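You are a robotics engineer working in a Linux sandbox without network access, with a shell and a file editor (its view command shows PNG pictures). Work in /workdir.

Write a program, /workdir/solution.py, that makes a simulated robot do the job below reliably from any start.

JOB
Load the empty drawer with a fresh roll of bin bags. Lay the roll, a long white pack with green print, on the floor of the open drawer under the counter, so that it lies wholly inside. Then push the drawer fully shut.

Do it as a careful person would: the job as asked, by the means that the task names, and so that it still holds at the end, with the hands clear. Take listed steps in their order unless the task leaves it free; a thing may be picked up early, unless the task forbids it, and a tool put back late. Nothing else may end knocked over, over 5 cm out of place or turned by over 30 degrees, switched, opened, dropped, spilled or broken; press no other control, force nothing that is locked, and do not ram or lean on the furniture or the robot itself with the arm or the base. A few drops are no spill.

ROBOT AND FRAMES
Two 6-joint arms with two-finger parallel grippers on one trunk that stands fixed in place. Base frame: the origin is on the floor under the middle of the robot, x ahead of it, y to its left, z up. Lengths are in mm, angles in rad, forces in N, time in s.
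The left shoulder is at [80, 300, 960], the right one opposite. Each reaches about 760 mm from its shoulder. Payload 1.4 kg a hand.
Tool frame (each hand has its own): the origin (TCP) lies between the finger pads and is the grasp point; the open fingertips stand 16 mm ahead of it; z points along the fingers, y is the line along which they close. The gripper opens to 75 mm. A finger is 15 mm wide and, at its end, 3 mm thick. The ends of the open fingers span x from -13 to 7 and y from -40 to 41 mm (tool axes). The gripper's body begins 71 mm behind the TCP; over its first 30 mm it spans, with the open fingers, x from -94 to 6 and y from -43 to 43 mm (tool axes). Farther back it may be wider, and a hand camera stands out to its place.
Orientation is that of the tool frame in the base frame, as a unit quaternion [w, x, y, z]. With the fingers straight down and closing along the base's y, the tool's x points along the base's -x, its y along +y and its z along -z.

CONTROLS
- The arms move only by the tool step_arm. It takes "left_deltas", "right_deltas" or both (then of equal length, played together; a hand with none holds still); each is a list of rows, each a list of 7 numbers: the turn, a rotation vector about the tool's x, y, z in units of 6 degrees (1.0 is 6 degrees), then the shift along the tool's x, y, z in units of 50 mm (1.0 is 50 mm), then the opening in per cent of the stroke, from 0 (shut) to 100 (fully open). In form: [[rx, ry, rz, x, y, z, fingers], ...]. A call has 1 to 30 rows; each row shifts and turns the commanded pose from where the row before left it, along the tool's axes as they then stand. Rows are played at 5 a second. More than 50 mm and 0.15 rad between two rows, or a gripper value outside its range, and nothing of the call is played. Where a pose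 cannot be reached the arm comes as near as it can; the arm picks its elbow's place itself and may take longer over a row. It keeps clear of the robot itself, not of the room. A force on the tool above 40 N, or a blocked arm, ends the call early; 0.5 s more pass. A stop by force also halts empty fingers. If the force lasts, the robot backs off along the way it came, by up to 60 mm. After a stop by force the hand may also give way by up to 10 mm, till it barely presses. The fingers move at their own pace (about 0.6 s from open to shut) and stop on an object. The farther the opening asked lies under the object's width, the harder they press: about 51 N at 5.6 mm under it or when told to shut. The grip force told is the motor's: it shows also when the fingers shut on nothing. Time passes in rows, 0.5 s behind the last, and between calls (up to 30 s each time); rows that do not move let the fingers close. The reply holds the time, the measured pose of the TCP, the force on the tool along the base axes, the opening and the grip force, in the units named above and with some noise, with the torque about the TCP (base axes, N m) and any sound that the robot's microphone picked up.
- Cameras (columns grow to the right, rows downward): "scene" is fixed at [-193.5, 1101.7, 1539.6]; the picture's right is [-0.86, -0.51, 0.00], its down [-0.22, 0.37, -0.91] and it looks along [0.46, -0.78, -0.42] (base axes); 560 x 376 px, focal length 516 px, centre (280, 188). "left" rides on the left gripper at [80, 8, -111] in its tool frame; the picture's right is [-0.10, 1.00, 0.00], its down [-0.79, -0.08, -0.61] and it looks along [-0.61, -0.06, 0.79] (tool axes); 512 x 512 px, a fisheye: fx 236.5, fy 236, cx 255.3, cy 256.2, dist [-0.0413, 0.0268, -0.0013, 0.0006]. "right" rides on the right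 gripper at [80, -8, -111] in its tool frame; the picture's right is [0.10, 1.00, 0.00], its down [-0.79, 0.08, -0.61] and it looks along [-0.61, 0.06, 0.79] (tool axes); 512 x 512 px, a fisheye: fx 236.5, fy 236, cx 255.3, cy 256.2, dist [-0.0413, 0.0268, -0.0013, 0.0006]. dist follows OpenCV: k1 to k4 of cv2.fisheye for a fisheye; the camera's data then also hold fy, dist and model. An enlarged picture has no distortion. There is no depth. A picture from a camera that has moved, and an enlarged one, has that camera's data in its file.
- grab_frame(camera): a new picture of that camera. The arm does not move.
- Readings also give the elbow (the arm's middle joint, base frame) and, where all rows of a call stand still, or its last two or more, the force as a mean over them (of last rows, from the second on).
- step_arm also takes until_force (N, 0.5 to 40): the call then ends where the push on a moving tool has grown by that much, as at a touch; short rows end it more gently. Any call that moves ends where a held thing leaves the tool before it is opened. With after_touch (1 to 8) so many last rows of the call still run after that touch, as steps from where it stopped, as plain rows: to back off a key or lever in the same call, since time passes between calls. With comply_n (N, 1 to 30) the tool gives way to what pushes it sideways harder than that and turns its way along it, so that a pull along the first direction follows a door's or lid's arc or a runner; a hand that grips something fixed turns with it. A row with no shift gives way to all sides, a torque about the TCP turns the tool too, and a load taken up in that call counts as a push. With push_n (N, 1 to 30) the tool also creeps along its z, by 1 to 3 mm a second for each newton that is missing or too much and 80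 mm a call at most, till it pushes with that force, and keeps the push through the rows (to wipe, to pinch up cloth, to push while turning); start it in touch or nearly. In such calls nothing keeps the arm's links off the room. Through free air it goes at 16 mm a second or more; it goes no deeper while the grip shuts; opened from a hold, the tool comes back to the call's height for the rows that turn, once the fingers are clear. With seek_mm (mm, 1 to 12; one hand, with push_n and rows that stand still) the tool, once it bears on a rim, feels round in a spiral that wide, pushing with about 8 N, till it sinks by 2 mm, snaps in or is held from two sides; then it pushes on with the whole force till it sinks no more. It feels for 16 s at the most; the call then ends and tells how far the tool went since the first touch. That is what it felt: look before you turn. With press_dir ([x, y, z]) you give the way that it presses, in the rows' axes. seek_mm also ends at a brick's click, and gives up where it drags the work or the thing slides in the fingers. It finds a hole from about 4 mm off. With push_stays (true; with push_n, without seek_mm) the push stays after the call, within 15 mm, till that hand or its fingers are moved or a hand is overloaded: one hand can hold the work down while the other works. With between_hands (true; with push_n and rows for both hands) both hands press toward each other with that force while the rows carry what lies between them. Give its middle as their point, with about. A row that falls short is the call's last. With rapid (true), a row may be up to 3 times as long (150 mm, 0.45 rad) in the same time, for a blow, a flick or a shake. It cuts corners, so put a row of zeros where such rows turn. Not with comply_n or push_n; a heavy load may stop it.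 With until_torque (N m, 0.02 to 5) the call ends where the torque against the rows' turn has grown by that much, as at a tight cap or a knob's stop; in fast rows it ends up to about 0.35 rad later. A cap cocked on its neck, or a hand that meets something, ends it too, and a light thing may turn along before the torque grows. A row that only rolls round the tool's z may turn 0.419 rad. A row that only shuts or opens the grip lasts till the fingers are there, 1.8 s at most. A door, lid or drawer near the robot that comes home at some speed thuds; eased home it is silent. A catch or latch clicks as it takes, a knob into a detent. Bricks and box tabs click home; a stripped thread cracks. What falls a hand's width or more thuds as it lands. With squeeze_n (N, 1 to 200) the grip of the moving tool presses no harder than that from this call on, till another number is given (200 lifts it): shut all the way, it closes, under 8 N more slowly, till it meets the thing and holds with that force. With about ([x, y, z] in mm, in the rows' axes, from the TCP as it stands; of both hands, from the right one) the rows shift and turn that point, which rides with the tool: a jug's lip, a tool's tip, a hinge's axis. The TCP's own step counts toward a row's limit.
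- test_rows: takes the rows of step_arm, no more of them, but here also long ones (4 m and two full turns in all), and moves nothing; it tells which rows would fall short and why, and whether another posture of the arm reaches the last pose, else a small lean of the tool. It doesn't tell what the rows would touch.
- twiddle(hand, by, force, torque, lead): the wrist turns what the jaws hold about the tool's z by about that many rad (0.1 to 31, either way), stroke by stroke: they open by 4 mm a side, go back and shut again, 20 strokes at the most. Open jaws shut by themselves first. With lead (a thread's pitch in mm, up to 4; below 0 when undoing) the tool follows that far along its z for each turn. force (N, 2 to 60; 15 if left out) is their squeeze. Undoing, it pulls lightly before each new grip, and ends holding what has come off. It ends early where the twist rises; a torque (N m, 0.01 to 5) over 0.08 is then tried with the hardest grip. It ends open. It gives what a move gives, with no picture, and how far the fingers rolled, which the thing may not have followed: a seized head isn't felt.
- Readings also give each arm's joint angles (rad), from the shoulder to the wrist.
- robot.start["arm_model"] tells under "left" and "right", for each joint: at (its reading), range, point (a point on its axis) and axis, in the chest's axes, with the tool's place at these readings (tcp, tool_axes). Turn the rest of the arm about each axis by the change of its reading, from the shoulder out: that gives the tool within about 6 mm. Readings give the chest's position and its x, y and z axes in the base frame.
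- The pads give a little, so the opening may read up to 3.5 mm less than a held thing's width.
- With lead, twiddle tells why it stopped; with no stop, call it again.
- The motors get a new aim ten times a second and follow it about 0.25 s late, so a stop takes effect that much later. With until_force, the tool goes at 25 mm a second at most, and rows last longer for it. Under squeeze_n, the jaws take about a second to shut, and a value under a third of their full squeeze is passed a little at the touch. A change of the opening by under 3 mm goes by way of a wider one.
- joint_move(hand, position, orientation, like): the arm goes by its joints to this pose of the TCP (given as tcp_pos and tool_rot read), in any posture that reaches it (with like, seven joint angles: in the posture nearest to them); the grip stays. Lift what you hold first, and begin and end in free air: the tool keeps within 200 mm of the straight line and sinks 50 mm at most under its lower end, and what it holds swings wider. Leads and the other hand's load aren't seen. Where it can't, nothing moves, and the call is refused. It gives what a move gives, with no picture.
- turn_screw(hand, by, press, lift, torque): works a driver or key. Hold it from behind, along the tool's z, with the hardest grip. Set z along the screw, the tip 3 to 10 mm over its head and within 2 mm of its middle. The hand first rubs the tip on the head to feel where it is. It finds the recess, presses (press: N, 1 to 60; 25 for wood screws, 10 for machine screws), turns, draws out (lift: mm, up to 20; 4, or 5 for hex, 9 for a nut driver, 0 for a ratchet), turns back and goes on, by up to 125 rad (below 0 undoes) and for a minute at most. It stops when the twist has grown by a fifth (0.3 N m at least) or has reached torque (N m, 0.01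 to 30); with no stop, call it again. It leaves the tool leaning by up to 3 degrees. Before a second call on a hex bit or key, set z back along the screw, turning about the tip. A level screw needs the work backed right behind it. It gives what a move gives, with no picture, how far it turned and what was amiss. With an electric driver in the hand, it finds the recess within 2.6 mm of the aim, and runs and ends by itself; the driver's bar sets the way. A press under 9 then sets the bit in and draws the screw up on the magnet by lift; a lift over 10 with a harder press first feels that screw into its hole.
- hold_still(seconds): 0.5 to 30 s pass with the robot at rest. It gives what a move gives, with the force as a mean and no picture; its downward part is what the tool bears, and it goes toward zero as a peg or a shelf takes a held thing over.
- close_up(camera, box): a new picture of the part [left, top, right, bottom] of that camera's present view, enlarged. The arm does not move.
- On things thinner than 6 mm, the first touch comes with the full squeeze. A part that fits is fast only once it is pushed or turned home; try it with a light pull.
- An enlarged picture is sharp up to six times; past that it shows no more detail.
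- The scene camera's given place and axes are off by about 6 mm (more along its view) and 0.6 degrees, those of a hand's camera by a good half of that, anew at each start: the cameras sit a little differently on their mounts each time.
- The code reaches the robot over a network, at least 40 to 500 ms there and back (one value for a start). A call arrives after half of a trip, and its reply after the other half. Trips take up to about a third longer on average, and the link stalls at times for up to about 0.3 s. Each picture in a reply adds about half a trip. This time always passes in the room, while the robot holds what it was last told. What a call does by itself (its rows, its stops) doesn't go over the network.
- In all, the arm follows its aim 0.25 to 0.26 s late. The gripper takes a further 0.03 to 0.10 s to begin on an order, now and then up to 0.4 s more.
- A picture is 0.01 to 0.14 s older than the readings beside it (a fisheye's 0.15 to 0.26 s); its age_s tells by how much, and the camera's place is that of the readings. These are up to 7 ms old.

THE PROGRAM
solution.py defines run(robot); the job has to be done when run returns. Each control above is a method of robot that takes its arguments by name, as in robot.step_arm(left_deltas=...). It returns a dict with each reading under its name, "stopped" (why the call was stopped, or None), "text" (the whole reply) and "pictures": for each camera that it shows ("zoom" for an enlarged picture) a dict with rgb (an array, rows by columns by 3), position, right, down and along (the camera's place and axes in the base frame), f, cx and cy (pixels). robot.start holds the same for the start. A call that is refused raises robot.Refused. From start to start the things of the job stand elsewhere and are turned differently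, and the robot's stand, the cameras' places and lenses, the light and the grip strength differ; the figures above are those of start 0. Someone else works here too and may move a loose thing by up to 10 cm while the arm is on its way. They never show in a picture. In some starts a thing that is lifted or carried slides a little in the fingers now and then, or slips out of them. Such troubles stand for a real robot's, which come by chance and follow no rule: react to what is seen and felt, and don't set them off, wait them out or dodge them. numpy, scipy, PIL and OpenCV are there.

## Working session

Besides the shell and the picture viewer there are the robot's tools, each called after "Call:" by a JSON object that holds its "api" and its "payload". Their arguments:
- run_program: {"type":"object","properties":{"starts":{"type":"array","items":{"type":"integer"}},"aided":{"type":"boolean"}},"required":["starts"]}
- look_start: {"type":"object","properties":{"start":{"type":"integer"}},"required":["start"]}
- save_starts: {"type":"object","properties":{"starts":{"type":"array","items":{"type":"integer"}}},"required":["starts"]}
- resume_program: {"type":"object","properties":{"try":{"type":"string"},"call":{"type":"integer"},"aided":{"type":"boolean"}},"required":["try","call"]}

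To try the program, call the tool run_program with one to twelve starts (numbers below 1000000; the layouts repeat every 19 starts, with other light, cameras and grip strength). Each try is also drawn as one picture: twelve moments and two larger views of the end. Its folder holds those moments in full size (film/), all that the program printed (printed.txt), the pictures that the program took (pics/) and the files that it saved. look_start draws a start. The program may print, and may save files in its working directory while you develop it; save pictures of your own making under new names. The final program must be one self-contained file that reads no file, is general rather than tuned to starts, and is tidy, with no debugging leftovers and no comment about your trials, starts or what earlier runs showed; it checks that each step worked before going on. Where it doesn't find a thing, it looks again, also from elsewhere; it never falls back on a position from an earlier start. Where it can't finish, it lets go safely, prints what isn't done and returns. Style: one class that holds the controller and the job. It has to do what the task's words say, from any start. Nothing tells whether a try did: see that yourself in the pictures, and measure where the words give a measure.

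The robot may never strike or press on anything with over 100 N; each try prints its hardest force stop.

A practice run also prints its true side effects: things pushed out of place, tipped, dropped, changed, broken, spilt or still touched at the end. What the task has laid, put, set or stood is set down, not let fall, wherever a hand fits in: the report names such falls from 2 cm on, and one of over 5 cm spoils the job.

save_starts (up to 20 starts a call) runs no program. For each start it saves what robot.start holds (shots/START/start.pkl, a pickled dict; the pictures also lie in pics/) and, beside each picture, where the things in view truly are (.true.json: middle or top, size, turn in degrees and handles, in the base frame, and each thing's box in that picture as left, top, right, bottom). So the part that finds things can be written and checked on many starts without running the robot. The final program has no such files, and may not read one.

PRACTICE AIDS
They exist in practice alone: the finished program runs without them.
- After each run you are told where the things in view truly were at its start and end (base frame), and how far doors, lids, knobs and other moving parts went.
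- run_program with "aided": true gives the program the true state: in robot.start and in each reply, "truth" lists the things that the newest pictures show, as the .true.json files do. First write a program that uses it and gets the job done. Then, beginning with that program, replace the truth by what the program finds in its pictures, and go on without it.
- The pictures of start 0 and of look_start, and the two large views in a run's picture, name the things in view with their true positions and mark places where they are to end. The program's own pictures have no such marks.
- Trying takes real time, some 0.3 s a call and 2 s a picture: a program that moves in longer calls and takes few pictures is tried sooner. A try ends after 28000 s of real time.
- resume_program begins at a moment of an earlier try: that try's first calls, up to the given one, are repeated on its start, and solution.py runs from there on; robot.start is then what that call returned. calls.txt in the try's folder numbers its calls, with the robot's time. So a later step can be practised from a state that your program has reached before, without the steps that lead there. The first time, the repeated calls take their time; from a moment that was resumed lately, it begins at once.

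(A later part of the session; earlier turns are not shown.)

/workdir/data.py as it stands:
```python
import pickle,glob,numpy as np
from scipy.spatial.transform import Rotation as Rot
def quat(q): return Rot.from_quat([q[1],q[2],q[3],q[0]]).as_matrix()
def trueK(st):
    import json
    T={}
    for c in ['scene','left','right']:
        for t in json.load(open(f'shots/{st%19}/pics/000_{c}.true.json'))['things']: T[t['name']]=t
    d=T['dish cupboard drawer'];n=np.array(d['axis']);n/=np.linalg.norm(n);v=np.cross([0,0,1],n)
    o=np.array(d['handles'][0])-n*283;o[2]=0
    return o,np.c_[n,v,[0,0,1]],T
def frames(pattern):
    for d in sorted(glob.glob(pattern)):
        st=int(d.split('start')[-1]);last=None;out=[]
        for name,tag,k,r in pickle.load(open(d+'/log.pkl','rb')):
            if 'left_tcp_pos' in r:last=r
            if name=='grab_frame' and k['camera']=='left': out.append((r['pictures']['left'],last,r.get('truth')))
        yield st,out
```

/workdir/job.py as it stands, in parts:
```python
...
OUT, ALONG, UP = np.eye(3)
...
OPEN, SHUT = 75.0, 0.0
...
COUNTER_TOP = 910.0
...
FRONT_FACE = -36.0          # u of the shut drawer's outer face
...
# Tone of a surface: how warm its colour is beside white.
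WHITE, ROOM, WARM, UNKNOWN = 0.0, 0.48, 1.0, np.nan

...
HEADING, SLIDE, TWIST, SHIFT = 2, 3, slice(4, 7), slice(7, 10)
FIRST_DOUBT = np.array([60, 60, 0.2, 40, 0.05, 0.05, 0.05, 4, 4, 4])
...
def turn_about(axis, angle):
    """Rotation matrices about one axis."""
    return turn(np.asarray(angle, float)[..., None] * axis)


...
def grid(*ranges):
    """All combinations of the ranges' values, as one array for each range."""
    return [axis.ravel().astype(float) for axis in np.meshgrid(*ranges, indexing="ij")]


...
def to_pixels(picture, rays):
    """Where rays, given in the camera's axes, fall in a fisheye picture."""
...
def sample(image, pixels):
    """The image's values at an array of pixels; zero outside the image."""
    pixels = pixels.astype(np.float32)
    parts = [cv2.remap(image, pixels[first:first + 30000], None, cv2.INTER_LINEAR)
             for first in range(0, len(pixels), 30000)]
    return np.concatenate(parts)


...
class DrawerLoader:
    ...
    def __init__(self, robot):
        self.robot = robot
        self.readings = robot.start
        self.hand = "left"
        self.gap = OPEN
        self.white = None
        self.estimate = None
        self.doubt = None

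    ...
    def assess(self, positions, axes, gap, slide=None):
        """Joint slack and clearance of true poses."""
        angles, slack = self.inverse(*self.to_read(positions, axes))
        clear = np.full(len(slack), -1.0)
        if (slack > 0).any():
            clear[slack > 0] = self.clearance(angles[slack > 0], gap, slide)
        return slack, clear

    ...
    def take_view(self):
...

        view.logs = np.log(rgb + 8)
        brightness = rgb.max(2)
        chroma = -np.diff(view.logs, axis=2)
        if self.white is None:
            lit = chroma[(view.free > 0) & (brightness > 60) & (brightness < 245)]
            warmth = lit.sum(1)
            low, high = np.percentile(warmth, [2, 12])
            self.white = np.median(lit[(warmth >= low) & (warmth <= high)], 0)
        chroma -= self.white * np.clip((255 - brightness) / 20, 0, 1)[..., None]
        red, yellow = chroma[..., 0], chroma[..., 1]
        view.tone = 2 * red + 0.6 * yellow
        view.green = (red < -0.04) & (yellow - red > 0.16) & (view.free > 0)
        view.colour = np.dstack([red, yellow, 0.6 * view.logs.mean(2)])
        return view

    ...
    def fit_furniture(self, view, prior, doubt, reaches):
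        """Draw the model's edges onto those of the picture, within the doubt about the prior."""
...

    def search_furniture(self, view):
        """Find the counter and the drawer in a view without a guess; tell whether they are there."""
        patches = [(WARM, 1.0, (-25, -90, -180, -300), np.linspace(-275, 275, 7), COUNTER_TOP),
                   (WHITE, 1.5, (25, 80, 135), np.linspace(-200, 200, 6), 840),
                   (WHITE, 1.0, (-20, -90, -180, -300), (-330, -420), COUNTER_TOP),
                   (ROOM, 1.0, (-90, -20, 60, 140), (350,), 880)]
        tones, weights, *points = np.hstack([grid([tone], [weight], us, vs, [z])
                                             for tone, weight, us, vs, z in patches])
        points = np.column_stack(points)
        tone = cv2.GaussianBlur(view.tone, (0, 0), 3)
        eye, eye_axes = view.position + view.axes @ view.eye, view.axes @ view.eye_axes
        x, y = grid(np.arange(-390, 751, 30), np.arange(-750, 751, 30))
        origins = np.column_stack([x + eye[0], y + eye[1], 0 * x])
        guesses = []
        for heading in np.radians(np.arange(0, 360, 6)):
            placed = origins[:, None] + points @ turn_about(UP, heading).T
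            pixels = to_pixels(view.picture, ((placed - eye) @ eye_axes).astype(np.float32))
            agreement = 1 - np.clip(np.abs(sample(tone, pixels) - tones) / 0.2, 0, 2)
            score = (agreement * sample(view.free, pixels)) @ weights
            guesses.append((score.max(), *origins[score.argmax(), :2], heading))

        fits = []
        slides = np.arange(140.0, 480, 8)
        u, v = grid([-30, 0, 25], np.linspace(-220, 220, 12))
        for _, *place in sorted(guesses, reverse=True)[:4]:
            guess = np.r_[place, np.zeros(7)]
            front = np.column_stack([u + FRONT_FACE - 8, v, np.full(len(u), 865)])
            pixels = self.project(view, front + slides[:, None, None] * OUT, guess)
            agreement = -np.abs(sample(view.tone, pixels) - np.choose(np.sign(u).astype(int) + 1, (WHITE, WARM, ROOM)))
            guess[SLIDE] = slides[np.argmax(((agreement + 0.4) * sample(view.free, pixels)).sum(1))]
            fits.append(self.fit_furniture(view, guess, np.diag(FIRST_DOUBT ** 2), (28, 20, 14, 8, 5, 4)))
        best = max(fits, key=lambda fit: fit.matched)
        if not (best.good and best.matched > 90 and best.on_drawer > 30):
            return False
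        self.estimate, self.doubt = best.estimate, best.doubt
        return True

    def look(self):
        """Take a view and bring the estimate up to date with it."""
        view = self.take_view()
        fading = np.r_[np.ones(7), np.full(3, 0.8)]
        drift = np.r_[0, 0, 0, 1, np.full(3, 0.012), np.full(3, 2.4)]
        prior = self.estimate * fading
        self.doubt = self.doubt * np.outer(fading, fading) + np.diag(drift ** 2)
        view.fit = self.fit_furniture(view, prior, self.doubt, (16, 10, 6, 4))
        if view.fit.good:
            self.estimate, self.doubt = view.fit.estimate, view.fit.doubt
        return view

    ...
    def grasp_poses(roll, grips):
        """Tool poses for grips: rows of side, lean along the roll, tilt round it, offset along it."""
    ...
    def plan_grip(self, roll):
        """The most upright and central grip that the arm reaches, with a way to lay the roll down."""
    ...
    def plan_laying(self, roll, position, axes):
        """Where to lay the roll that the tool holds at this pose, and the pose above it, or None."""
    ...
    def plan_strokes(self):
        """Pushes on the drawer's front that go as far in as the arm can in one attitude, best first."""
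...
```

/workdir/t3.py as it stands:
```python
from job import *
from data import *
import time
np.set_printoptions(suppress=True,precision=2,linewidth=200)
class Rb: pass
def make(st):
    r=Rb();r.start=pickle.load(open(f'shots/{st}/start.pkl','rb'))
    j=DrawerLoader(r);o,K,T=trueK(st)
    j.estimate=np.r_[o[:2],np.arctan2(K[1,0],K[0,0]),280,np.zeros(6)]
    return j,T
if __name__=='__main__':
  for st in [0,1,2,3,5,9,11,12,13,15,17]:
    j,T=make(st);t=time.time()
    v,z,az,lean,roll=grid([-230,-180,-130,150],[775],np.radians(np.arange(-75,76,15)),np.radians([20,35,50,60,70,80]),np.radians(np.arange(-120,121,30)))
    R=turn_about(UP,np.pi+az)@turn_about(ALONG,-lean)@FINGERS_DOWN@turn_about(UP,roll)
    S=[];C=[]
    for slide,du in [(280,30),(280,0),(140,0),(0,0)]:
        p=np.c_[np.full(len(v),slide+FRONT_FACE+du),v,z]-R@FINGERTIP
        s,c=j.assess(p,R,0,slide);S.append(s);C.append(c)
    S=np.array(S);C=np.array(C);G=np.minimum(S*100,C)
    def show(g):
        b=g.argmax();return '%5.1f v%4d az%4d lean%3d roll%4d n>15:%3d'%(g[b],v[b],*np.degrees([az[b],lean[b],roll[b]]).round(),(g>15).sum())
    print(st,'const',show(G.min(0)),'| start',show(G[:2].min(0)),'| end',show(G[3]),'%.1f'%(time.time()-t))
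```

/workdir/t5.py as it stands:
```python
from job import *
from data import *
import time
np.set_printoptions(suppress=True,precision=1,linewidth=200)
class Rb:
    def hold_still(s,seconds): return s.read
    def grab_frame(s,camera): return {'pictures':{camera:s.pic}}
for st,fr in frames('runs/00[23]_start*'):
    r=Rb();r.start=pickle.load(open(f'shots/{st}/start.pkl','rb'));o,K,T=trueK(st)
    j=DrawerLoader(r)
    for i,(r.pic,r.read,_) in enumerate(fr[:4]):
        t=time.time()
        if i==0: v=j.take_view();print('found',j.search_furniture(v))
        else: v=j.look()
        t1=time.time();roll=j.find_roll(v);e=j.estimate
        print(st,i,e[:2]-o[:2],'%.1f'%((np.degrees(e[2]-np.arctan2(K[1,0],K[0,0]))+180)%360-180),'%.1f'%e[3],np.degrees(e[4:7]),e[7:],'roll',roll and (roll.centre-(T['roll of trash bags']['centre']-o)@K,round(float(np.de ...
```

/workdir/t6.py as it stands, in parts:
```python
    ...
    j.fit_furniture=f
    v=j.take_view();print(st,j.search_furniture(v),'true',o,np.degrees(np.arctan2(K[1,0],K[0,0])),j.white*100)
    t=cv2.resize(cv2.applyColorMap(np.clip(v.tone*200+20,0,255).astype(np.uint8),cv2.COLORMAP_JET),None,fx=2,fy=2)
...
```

View /workdir/my/a.png

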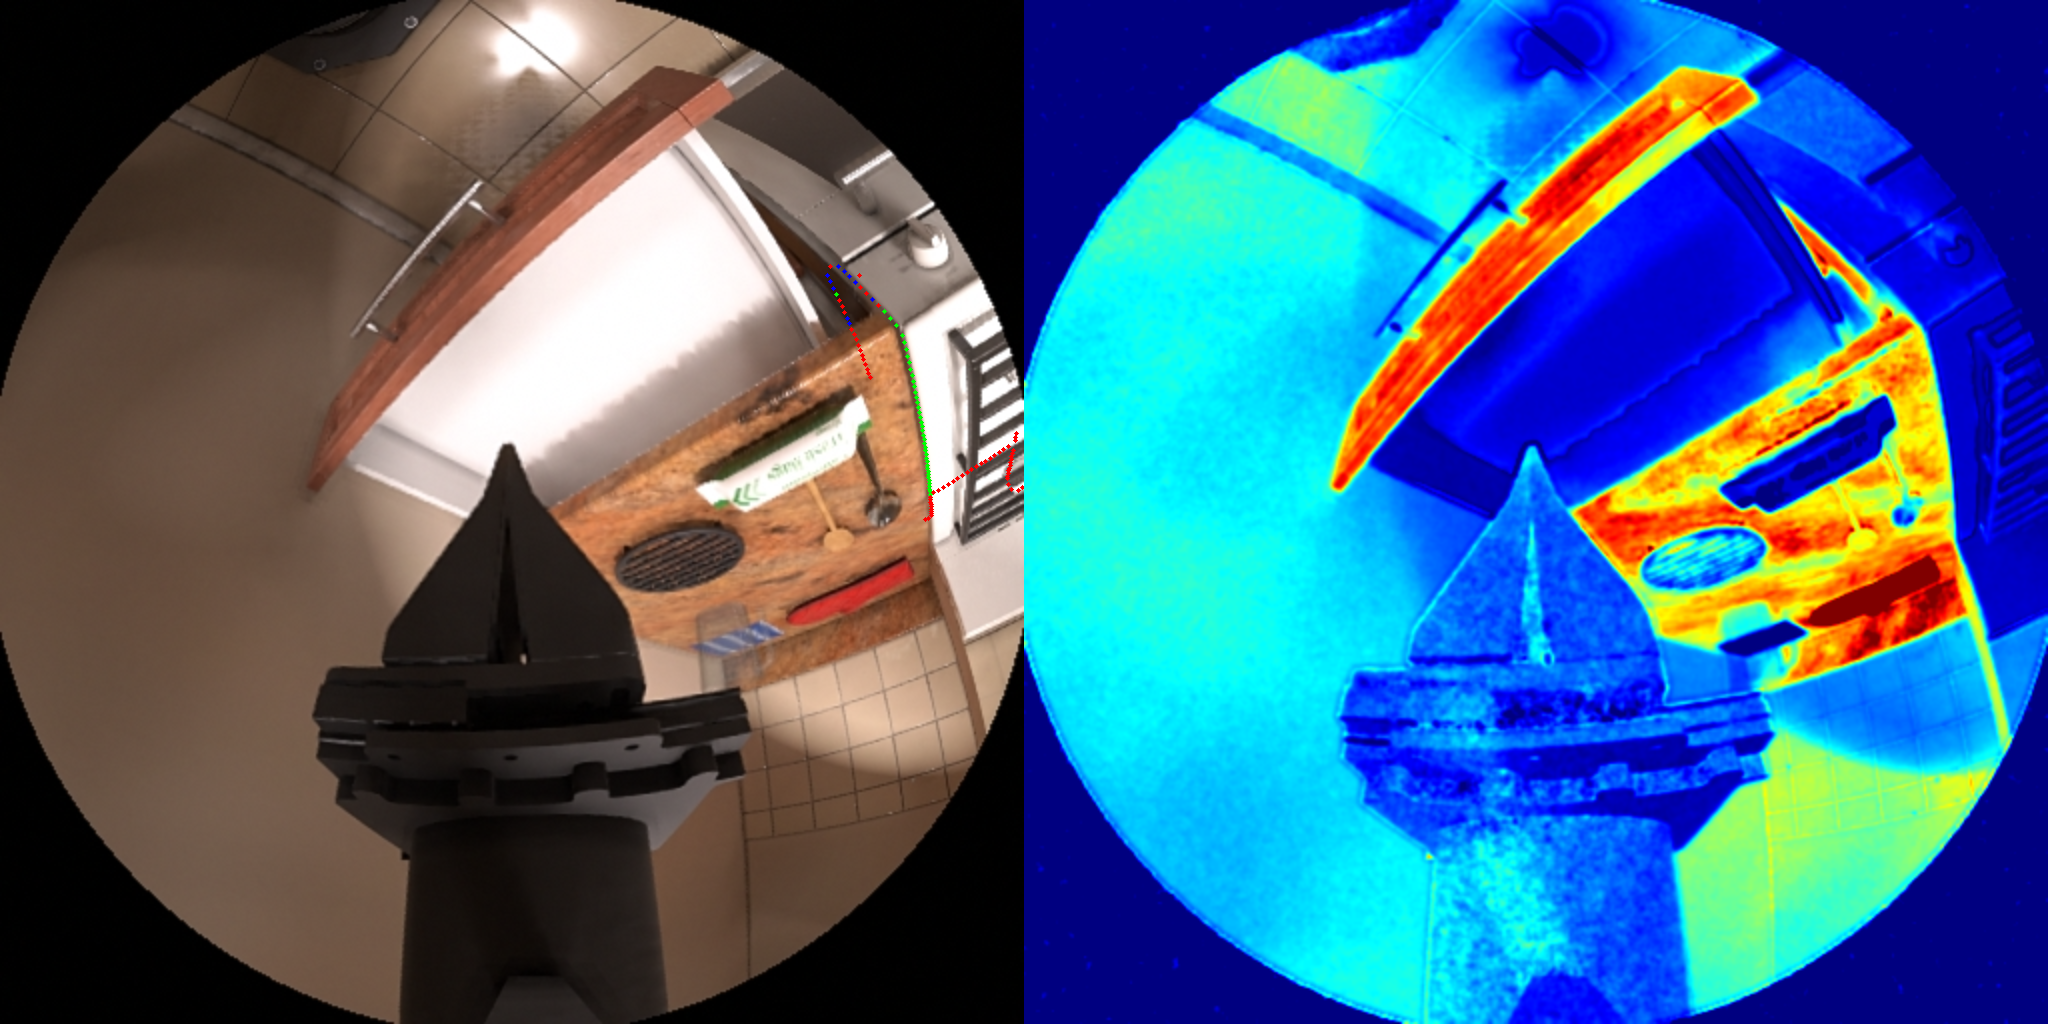

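```bash
cd /workdir && python3 - <<'E'
s=open('job.py').read()
a=s.index('    def search_furniture(self, view):');b=s.index('    def look(self):')
s=s[:a]+'''    def search_furniture(self, view):
        """Find the counter and the drawer in a view without a guess; tell whether they are there."""
        tone = cv2.GaussianBlur(view.tone, (0, 0), 1.5)
        warm, white = np.clip((tone - 0.66) / 0.12, -1, 1), np.clip((0.22 - tone) / 0.12, -1, 1)
        likeness = np.dstack([warm, white, -np.maximum(warm, white)]) * view.free[..., None]
        eye, eye_axes = view.position + view.axes @ view.eye, view.axes @ view.eye_axes

        def agreement(origins, heading, patches):
            score = 0
            for kind, weight, *spans in patches:
                points = origins[:, None] + np.column_stack(grid(*spans)) @ turn_about(UP, heading).T
                pixels = to_pixels(view.picture, ((points - eye) @ eye_axes).astype(np.float32))
                score += weight * sample(likeness, pixels)[..., kind].mean(1)
            return score

        span = np.linspace(-210, 210, 8)
        fixed = [(0, 28, (-25, -100, -200), np.linspace(-275, 275, 7), COUNTER_TOP),
                 (1, 27, (25, 80, 135), span[::2], 840),
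                 (1, 8, (-20, -90, -180, -300), (-330, -420), COUNTER_TOP),
                 (2, 4, (-90, -20, 60, 140), 350, 880)]
        sliding = [(0, 14, FRONT_FACE - 8, span, 865), (1, 6, FRONT_FACE - 45, span, 865),
                   (2, 6, FRONT_FACE + 60, span, 865)]
        x, y = grid(np.arange(-390, 751, 30), np.arange(-750, 751, 30))
        origins = np.column_stack([x + eye[0], y + eye[1], 0 * x])
        slides = np.arange(140.0, 480, 8)
        guesses = []
        for heading in np.radians(np.arange(0, 360, 6)):
            place = agreement(origins, heading, fixed)
            origin = origins[place.argmax()]
            front = agreement(origin + np.outer(slides, turn_about(UP, heading) @ OUT), heading, sliding)
            guesses.append((place.max() + front.max(), *origin[:2], heading, slides[front.argmax()]))

        fits = [self.fit_furniture(view, np.r_[guess[1:], np.zeros(6)], np.diag(FIRST_DOUBT ** 2),
                                   (28, 20, 14, 8, 5, 4))
                for guess in sorted(guesses, reverse=True)[:4]]
        best = max(fits, key=lambda fit: fit.matched)
        if not (best.good and best.matched > 90 and best.on_drawer > 30):
            return False
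        self.estimate, self.doubt = best.estimate, best.doubt
        return True

'''+s[b:]
s=s.replace('''            self.white = np.median(lit[(warmth >= low) & (warmth <= high)], 0)
''','''            self.white = np.median(lit[(warmth >= low) & (warmth <= high)], 0)
            self.warmth = max(0.5, np.percentile((lit - self.white) @ TONE, 93))
''').replace("view.tone = 2 * red + 0.6 * yellow","view.tone = (chroma @ TONE / self.warmth).astype(np.float32)").replace("        self.white = None\n        self.estimate","        self.white = None\n        self.warmth = None\n        self.estimate")
s=s.replace("WHITE, ROOM, WARM, UNKNOWN = 0.0","TONE = np.array([2.0, 0.6])\nWHITE, ROOM, WARM, UNKNOWN = 0.0")
open('job.py','w').write(s)
E
sed -i 's/j.white\*100)/j.white*100,j.warmth)/' t6.py; time python3 t6.py 'runs/00[23]_start*'; python3 t5.py
```

```text
[662.6 188.7 228.  308. ] 212 True 117 [640.1 163.8 226.3 288. ]
[632.6 158.7 222.  268. ] 212 True 117 [637.9 160.5 225.5 287.7]
[962.6 908.7 144.  428. ] 1 False 0 [974.3 913.6 143.2 428. ]
[782.6 758.7 150.  332. ] 13 False 0 [788.2 756.9 135.9 332. ]
0 True true [629.1 149.1   0. ] -135.0 [0.5 6.2] 0.9742598667144775
[636.3 594.9 270.  324. ] 165 True 83 [633.9 580.4 274.1 288.4]
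[636.3 564.9 276.  276. ] 169 True 87 [634.  580.  274.1 288. ]
[666.3 564.9 288.  236. ] 167 True 85 [632.6 582.1 274.6 287.8]
[666.3 564.9 282.  260. ] 167 True 85 [633.8 580.4 274.2 287.9]
13 True true [639. 550.   0.] -90.0 [ 5.4 10. ] 0.8383412942886354
[606.1 150.4 222.  276. ] 219 True 127 [627.8 142.3 221.8 288.3]
[606.1 150.4 216.  260. ] 220 True 128 [626.6 140.8 221.5 288.1]
[636.1 120.4 228.  268. ] 220 True 127 [628.7 143.2 222.1 288.3]
[936.1 870.4 150.  476. ] 5 False 0 [931.5 878.3 144.3 476. ]
14 True true [629.1 149.1   0. ] -135.0 [3.6 5.3] 0.9102127456665039
[608.2 417.8 222.  276. ] 185 True 120 [624.4 423.5 223.3 279.2]
[638.2 417.8 228.  292. ] 186 True 121 [624.4 424.4 223.5 279.2]
[578.2 417.8 216.  244. ] 187 True 122 [624.3 421.9 223.1 278.7]
[548.2 507.8 210.  268. ] 185 True 120 [623.  426.9 223.6 279.6]
2 True true [629.1 432.1   0. ] -135.0 [9.6 4.6] 0.8784953022003174
[600.3 126.3 222.  268. ] 226 True 145 [633.8 135.4 222.5 286.7]
[630.3 126.3 228.  284. ] 227 True 146 [636.5 138.2 223.  286.9]
[780.3 696.3 144.  460. ] 47 False 0 [779.9 676.6 133.5 460. ]
[600.3 156.3 216.  284. ] 228 True 147 [633.8 135.5 222.4 286.8]
3 True true [629.1 149.1   0. ] -135.0 [2.8 3.8] 0.9236561775207519
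[524.7 226.7 228.  268. ] 220 True 137 [563.2 233.9 227.6 286.4]
[524.7 226.7 222.  260. ] 222 True 139 [562.5 232.6 227.3 286.4]
[554.7 226.7 234.  276. ] 218 True 136 [564.6 235.8 228.1 286.6]
[704.7 856.7 150.  332. ] 42 False 0 [734.1 868.3 145.2 332. ]
5 True true [558.1 220.1   0. ] -135.0 [5.2 7.9] 0.9766740951538087
[552.7 233.4 228.  284. ] 229 True 141 [563.  233.7 227.3 283.7]
[522.7 233.4 222.  260. ] 222 True 136 [561.  231.4 226.8 283.7]
[552.7 233.4 234.  276. ] 227 True 140 [563.5 234.9 227.7 283.8]
[822.7 953.4 144.  388. ] 38 False 16 [802.3 955.6 139.7 387.8]
7 True true [558.1 220.1   0. ] -135.0 [10.1 12.6] 1.0103892946243287
found True
0 0 [11.  14.7] 1.2 288.0 [ 1.9  0.6 -1.7] [0.1 0.1 1.4] roll (array([ 2.3, -1.5, -1. ]), 1.0, 0.95) 1.5 0.9
0 1 [ 6.2 12.5] 0.8 288.0 [ 2.3  1.2 -1.2] [ 1.  -0.4  0.4] roll (array([ 2.4,  0.7, -1. ]), -0.0, 0.95) 0.1 0.3
0 2 [3.6 7.9] 0.3 288.1 [ 2.7  1.6 -1.4] [ 1.   0.2 -2.1] roll (array([ 0.6,  3.3, -1. ]), 0.0, 0.96) 0.1 0.3
0 3 [4.2 6.8] 1.1 285.9 [ 2.7 -0.5 -2. ] [ 1.6  2.7 -2.4] roll (array([ 3.2, -2.9, -1. ]), 1.0, 0.89) 0.2 0.3
found True
13 0 [-5. 30.] 4.1 288.0 [-1.2  2.8  0.5] [ 0.  -0.1 -0.3] roll (array([  0.2, -13.7,  -1. ]), 2.0, 0.92) 1.5 0.7
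13 1 [-9.9 31.8] 4.6 287.3 [-1.1  3.3  0.4] [ 0.8  0.2 -0.6] roll (array([ 0.7, -5.8, -1. ]), 1.0, 0.95) 0.2 0.3
13 2 [-4.7 20.5] 2.6 288.1 [-0.8  3.   2. ] [1.7 1.7 0. ] roll (array([ -1.9, -14. ,  -1. ]), -3.0, 0.81) 0.1 0.4
13 3 [-0.5 17.8] 1.5 289.5 [0.  3.6 3.4] [ 0.6 -0.4  0.7] roll (array([ 1.8, -4.5, -1. ]), 0.0, 0.91) 0.2 0.3
found True
14 0 [-2.5 -8.3] -3.5 288.1 [ 0.9 -0.1  0.1] [-0.1  0.   1.7] roll (array([ 3.2, -8.6, -1. ]), 0.0, 0.81) 1.7 0.8
14 1 [-0.1 -2.6] -2.4 287.7 [ 0.6  0.8 -1.2] [-0.2 -0.4  1.1] roll (array([-1.3,  5. , -1. ]), 0.0, 0.94) 0.1 0.3
14 2 [4.1 4.2] -0.6 287.8 [ 0.2  1.2 -3.2] [-0.4  0.1  0.1] roll (array([-2.5,  4.5, -1. ]), -2.0, 0.9) 0.2 0.4
14 3 [4.8 7.6] 0.1 288.8 [ 0.4  0.8 -3.3] [ 0.4 -0.5  1.5] roll (array([ 2.8, -5.9, -1. ]), 2.0, 0.86) 0.3 0.3
found True
2 0 [ -4.8 -10.2] -1.9 278.7 [ 1.6 -0.6 -0.2] [-0.2 -0.  -1.4] roll (array([ 1.2, -1.1, -1. ]), 0.0, 0.83) 1.4 0.7
2 1 [-5.5 -9.3] -1.7 278.6 [ 1.6 -0.7 -0.4] [-0.  -0.1 -1.7] roll (array([ 1.1, -1.6, -1. ]), -1.0, 0.87) 0.1 0.3
2 2 [-6.8 -6.5] -0.5 277.5 [ 1.3 -1.  -1.7] [-0.2  0.3 -2.1] roll (array([ 3.2, -0.7, -1. ]), 0.0, 0.79) 0.1 0.3
2 3 [-6.8 -1.5] 0.0 278.7 [ 1.1 -0.7 -2.1] [-0.7 -0.5 -2.1] roll (array([ 2.1,  0.1, -1. ]), -1.0, 0.88) 0.1 0.3
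found True
3 0 [  4.7 -13.6] -2.6 286.8 [-2.2 -1.6  1.4] [-0.1  0.1  2. ] roll (array([  5.1, -12.9,  -1. ]), -1.0, 0.93) 1.6 0.7
3 1 [  1.4 -11.2] -2.8 284.9 [-2.4 -1.1  1.6] [ 0.4 -1.1  1. ] roll (array([ 1.9, -4.2, -1. ]), 0.0, 0.86) 0.2 0.3
3 2 [  0.5 -11.8] -2.8 285.3 [-1.9 -0.5  1.1] [ 0.2 -1.1 -0. ] roll (array([ 1.1, -5.9, -1. ]), -1.0, 0.91) 0.2 0.3
3 3 [ 1.9 -9.8] -2.6 287.0 [-1.4 -0.9  0.9] [-0.2 -1.6  1.9] roll (array([  6.3, -13.4,  -1. ]), 1.0, 0.92) 0.3 0.3
found True
5 0 [ 4.4 12.5] 2.3 286.4 [-1.7 -1.6  1.3] [-0.2 -0.   2.3] roll (array([ 1.3, -0.6, -1. ]), -1.0, 0.92) 1.4 0.6
5 1 [-4.4  3.6] -0.7 285.9 [-0.6 -1.4  3.9] [ 0.8 -1.3  0.4] roll (array([-0.2,  4. , -1. ]), -1.0, 0.96) 0.2 0.3
5 2 [-1.6  7.7] 0.0 284.5 [-0.9 -1.5  3. ] [-0.2 -1.9 -1. ] roll (array([-0.7,  0.3, -1. ]), -1.0, 0.82) 0.2 0.4
5 3 [-1.4  7.1] -0.1 285.2 [-0.7 -1.6  3.5] [-0.6 -1.3 -0.1] roll (array([ 4.2,  0.2, -1. ]), -1.0, 0.94) 0.2 0.3
found True
7 0 [ 4.8 13.6] 2.3 283.7 [-0.5 -1.8  0.2] [-0.  -0.   2.8] roll (array([ 1.2, -4.7, -1. ]), 0.0, 0.87) 1.8 0.8
7 1 [-1.4  7.4] 0.3 284.0 [ 0.2 -1.6  1.9] [ 0.6 -0.8  1.7] roll (array([ 0.7,  3.1, -1. ]), -1.0, 0.94) 0.1 0.3
7 2 [ 0.8 10.5] 0.8 283.1 [-0.  -1.7  1.3] [-0.3 -1.3 -0. ] roll (array([-1.2, -6.5, -1. ]), -2.0, 0.86) 0.1 0.3
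7 3 [ 1.2 11.3] 0.9 283.7 [ 0.  -1.8  1.3] [-0.4 -1.3  0.2] roll (array([ 6.3, -4.9, -1. ]), 1.0, 0.89) 0.2 0.3
real	0m13.819s
user	0m13.773s
sys	0m0.268s
```

```bash
cd /workdir && cat > t7.py <<'E'
from t3 import *
import sys
for st in (map(int,sys.argv[1:]) if sys.argv[1:] else range(19)):
    j,T=make(st);o,K,_=trueK(st);t=T['roll of trash bags']
    a=np.array([np.cos(np.radians(t['yaw'])),np.sin(np.radians(t['yaw'])),0])@K
    roll=SimpleNamespace(centre=(t['centre']-o)@K,axis=a);t0=time.time()
    try:
        g=j.plan_grip(roll);p,R,room=(c[0] for c in j.grasp_poses(roll,g));s,c=j.assess(p[None],R[None],OPEN)
        L=j.plan_laying(roll,p,R);s2,c2=j.assess(L.down[None],L.axes[None],OPEN)
        print(st,roll.centre.round(),'grip',(g*[1,57.3,57.3,1]).round(),'room %.0f slack %.2f clear %.0f'%(room,s[0],c[0]),'| lay',L.down.round(),'%.2f %.0f'%(s2[0],c2[0]),'%.1fs'%(time.time()-t0),end=' ')
    except RuntimeError as e: print(st,e,end=' ')
    t0=time.time()
    while j.estimate[SLIDE]>0:
        S=j.plan_strokes()
        if not S: print('no stroke');break
        s=S[0];print('| push',s.shut[1:].round(),s.axes[:,2].round(1),s.end,'%.0f'%s.merit,end=' ');j.estimate[SLIDE]=s.end
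    print('%.1fs'%(time.time()-t0))
E
python3 t7.py; cat job.py dev.py > solution.py
```

```text
0 [ -43. -124.  937.] grip [-1. 26. -7.  0.] room 19 slack 0.59 clear 35 | lay [ 97. -30. 794.] 1.01 34 1.0s | push [-163.  790.] [-0.8  0.  -0.6] 0 22 2.2s
1 [ -54. -186.  937.] grip [ 1. 26. -7.  0.] room 19 slack 0.68 clear 34 | lay [ 97. -30. 794.] 1.24 34 1.1s | push [-157.  791.] [-0.8 -0.3 -0.6] 0 20 2.2s
2 [ -54. -146.  937.] grip [  1.  33. -21.   0.] room 10 slack 0.50 clear 29 | lay [ 79. -30. 801.] 1.04 28 1.0s | push [152. 781.] [-0.9  0.3 -0.2] 0 24 2.6s
3 [ -39. -141.  937.] grip [ 1. 26. -7.  0.] room 19 slack 0.64 clear 36 | lay [ 97. -60. 794.] 1.18 30 0.9s | push [-222.  859.] [-0.6  0.  -0.8] 65 13 | push [-223.  787.] [-0.9  0.  -0.3] 0 24 3.3s
4 [ -54. -147.  937.] grip [  1.  33. -21.   0.] room 10 slack 0.51 clear 29 | lay [ 79. -30. 801.] 1.04 28 0.9s | push [152. 781.] [-0.9  0.3 -0.2] 0 24 2.2s
5 [ -54. -201.  937.] grip [ 1. 26. -7.  0.] room 19 slack 0.68 clear 27 | lay [ 97. -30. 794.] 1.12 34 1.1s | push [-62. 856.] [-0.8  0.  -0.6] 65 20 | push [-163.  787.] [-0.9  0.  -0.3] 0 24 3.4s
6 [-34. -60. 937.] grip [ 1. 26. -7.  0.] room 19 slack 0.69 clear 37 | lay [ 97. -30. 794.] 1.12 34 1.0s | push [-62. 856.] [-0.8  0.  -0.6] 65 20 | push [-163.  787.] [-0.9  0.  -0.3] 0 24 3.4s
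7 [ -54. -170.  937.] grip [ 1. 26. -7.  0.] room 19 slack 0.69 clear 35 | lay [ 97. -30. 794.] 1.12 34 1.1s | push [-62. 856.] [-0.8  0.  -0.6] 65 20 | push [-163.  787.] [-0.9  0.  -0.3] 0 24 3.4s
8 [-44. -83. 937.] grip [ 1. 26. -7.  0.] room 19 slack 0.59 clear 35 | lay [ 97. -30. 794.] 1.24 34 1.0s | push [-157.  791.] [-0.8 -0.3 -0.6] 0 20 2.1s
9 [-27. -43. 937.] grip [ -1.  33. -14.   0.] room 15 slack 0.68 clear 36 | lay [ 77. -30. 797.] 1.33 30 0.9s | push [-163.  790.] [-0.8  0.  -0.6] 0 22 2.1s
10 [-41.  23. 937.] grip [-1. 33. -7.  0.] room 19 slack 0.60 clear 34 | lay [ 97.  30. 794.] 1.26 33 0.9s | push [-62. 856.] [-0.8  0.  -0.6] 65 20 | push [-163.  787.] [-0.9  0.  -0.3] 0 24 3.7s
11 [-39. -48. 937.] grip [  1.  47. -21.   0.] room 10 slack 0.52 clear 24 | lay [ 78.   0. 799.] 1.17 23 0.9s | push [-163.  787.] [-0.9  0.  -0.3] 0 24 2.1s
12 [ -54. -180.  937.] grip [  1.  26. -14.   0.] room 15 slack 0.69 clear 32 | lay [ 98. -30. 797.] 0.96 31 0.9s | push [-163.  787.] [-0.9  0.  -0.3] 0 24 2.0s
13 [ -54. -156.  937.] grip [ 1. 26. -7.  0.] room 19 slack 0.58 clear 35 | lay [118. -60. 794.] 0.89 26 0.8s | push [-223.  790.] [-0.8  0.  -0.6] 0 24 2.0s
14 [ -54. -163.  937.] grip [ 1. 26. -7.  0.] room 19 slack 0.62 clear 35 | lay [ 97. -30. 794.] 1.01 34 0.9s | push [-163.  790.] [-0.8  0.  -0.6] 0 22 2.0s
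15 [ -47. -185.  937.] grip [-1. 19. -7.  0.] room 19 slack 0.67 clear 36 | lay [ 97. -60. 794.] 1.15 35 1.0s | push [-67. 854.] [-0.8  0.3 -0.6] 65 16 | push [-162.  788.] [-0.9  0.  -0.3] 0 24 3.3s
16 [ -25. -175.  937.] grip [-1. 26. -7.  0.] room 19 slack 0.71 clear 40 | lay [ 97. -30. 794.] 1.01 34 0.9s | push [-163.  790.] [-0.8  0.  -0.6] 0 22 2.1s
17 [ -54. -168.  937.] grip [ 1. 26. -7.  0.] room 19 slack 0.66 clear 35 | lay [ 97. -60. 794.] 0.95 30 1.0s | push [-68. 849.] [-0.9  0.3 -0.3] 65 19 | push [-162.  788.] [-0.9  0.  -0.3] 0 24 3.1s
18 [ -54. -168.  937.] grip [ 1. 26. -7.  0.] room 19 slack 0.63 clear 35 | lay [ 97. -30. 794.] 1.01 34 0.9s | push [-163.  790.] [-0.8  0.  -0.6] 0 22 2.0s
```

Call:
{"api": "run_program", "payload": {"starts": [0], "aided": true}}

```text
start 0: the program ran to its end; ended at 211 s after 120 calls; force stops 0; side effects: none; picture: runs/004_start0/film.png
truly, at the start (base frame, mm): roll of trash bags middle [572.0, 267.0, 937.0], turned 137.0 degrees; dish cupboard drawer inside top [648.0, 169.0, 768.0], turned -45.0 degrees; dish cupboard drawer middle [602.0, 122.0, 786.0], slid to 280.0 (shut 0.0, open 475.0); gas range front right knob middle [347.0, 413.0, 856.0], turned to 0.0 degrees (shut 0.0, open 160.0); gas range back right knob middle [276.0, 484.0, 856.0], turned to 0.0 degrees (shut 0.0, open 160.0); front right burner cap middle [395.0, 595.0, 935.0], turned -45.0 degrees; serving spoon middle [627.0, 462.0, 921.0], turned 45.0 degrees; wooden spoon middle [698.0, 419.0, 918.0], turned 43.0 degrees
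truly, at the end (base frame, mm): dish cupboard drawer middle [800.0, 320.0, 786.0], slid to -0.0 (shut 0.0, open 475.0); gas range front right knob middle [347.0, 413.0, 856.0], turned to 0.0 degrees (shut 0.0, open 160.0); gas range back right knob middle [276.0, 484.0, 856.0], turned to 0.0 degrees (shut 0.0, open 160.0); front right burner cap middle [395.0, 595.0, 935.0], turned -45.0 degrees; serving spoon middle [627.0, 462.0, 921.0], turned 45.0 degrees; wooden spoon middle [698.0, 419.0, 918.0], turned 43.0 degrees
truly, parts that move: dish cupboard drawer slides from 0 (shut) to 475 (open) mm: 280 at the start, -0 to 280 on the way, -0 at the end; gas range front right knob turns from 0 (shut) to 160 (open) degrees: 0 at the start, 0 to 0 on the way, 0 at the end; gas range back right knob turns from 0 (shut) to 160 (open) degrees: 0 at the start, 0 to 0 on the way, 0 at the end; dish cupboard door turns from 0 (shut) to 94 (open) degrees: 0 at the start, 0 to 0 on the way, 0 at the end
.2, -0.9, -0.1] gap 0.1 {'until_force': 20} ["stopped in row 6 (left hand): the force on the tool changed by as much as was asked; the commanded pose now lies on the row's line, as far along as the tool got"]
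   #104 step n=6 t=179.7 K [  -2.1 -229.4  788.3] F [-0.8, -3.5, 1.8] gap 0.1 {'until_force': 20} ["stopped in row 4 (left hand): the force on the tool changed by as much as was asked; the commanded pose now lies on the row's line, as far along as the tool got"]
   #105 step n=5 t=181.3 K [  38.5 -221.   781.9] F [1.3, 0.5, -2.2] gap 0.1  
push (0.0s) (np.True_, 'xy 629 149 head 224.2 slide 17.5 twist [ 4.4 -2.6 -2.3] shift [  0.8   0.9 -13.1] | true 628 149 slide -0')
look (0.2s) #107 good True matched 35 xy 629 149 head 224.2 slide 17.5 twist [ 5.2 -3.  -2.2] shift [  1.2   1.3 -12.7] | true 628 149 slide -0
plan_strokes (1.3s) [([-21.0, -223.0, 787.0], [-0.94, 0.0, -0.34], 0, 24.3)]
plan_way (0.0s) 1
   #108 step n=3 t=185.1 K [  29.8 -223.1  788.6] F [-0.7, -0.8, 0.0] gap 0.1  
   #109 step n=2 t=186.1 K [  25.3 -221.8  792. ] F [-2.1, -0.3, 2.6] gap 0.1  
   #110 step n=2 t=187.1 K [  25.6 -223.2  786.9] F [-1.6, -0.5, 2.7] gap 0.1  
look (0.2s) #112 good True matched 40 xy 629 149 head 224.2 slide 17.4 twist [ 5.3 -3.3 -2.2] shift [  1.4   1.4 -11.6] | true 628 149 slide -0
   #113 step n=8 t=191.4 K [  -3.2 -225.8  786.4] F [-0.4, -1.0, 0.0] gap 0.1 {'until_force': 20} ["stopped in row 6 (left hand): the force on the tool changed by as much as was asked; the commanded pose now lies on the row's line, as far along as the tool got"]
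   #114 step n=6 t=193.2 K [  -3.  -228.2  786. ] F [-1.5, -1.7, -0.2] gap 0.1 {'until_force': 20} ["stopped in row 4 (left hand): the force on the tool changed by as much as was asked; the commanded pose now lies on the row's line, as far along as the tool got"]
   #115 step n=5 t=194.8 K [  39.2 -223.2  782.6] F [2.3, 0.3, -5.9] gap 0.1  
push (0.0s) (np.True_, 'xy 629 149 head 224.2 slide 17.4 twist [ 5.3 -3.3 -2.2] shift [  1.4   1.4 -11.6] | true 628 149 slide -0')
look (0.4s) #117 good True matched 44 xy 629 149 head 224.3 slide -1.5 twist [ 5.2 -4.7 -1.1] shift [  1.4   0.8 -11. ] | true 628 149 slide -0
The roll lies in the drawer, and the drawer is shut.
plan_way (4.0s) 3
   #118 step n=13 t=203.6 K [ 105.4 -114.2  752.4] F [2.5, -1.3, -5.6] gap 0.1  
   #119 step n=21 t=208.3 K [  74.2 -134.6  918.5] F [0.1, 0.0, -2.5] gap 0.1  
   #120 step n=12 t=211.3 K [  66.5 -275.2 1119.3] F [0.1, 0.3, -4.6] gap 0.1
```

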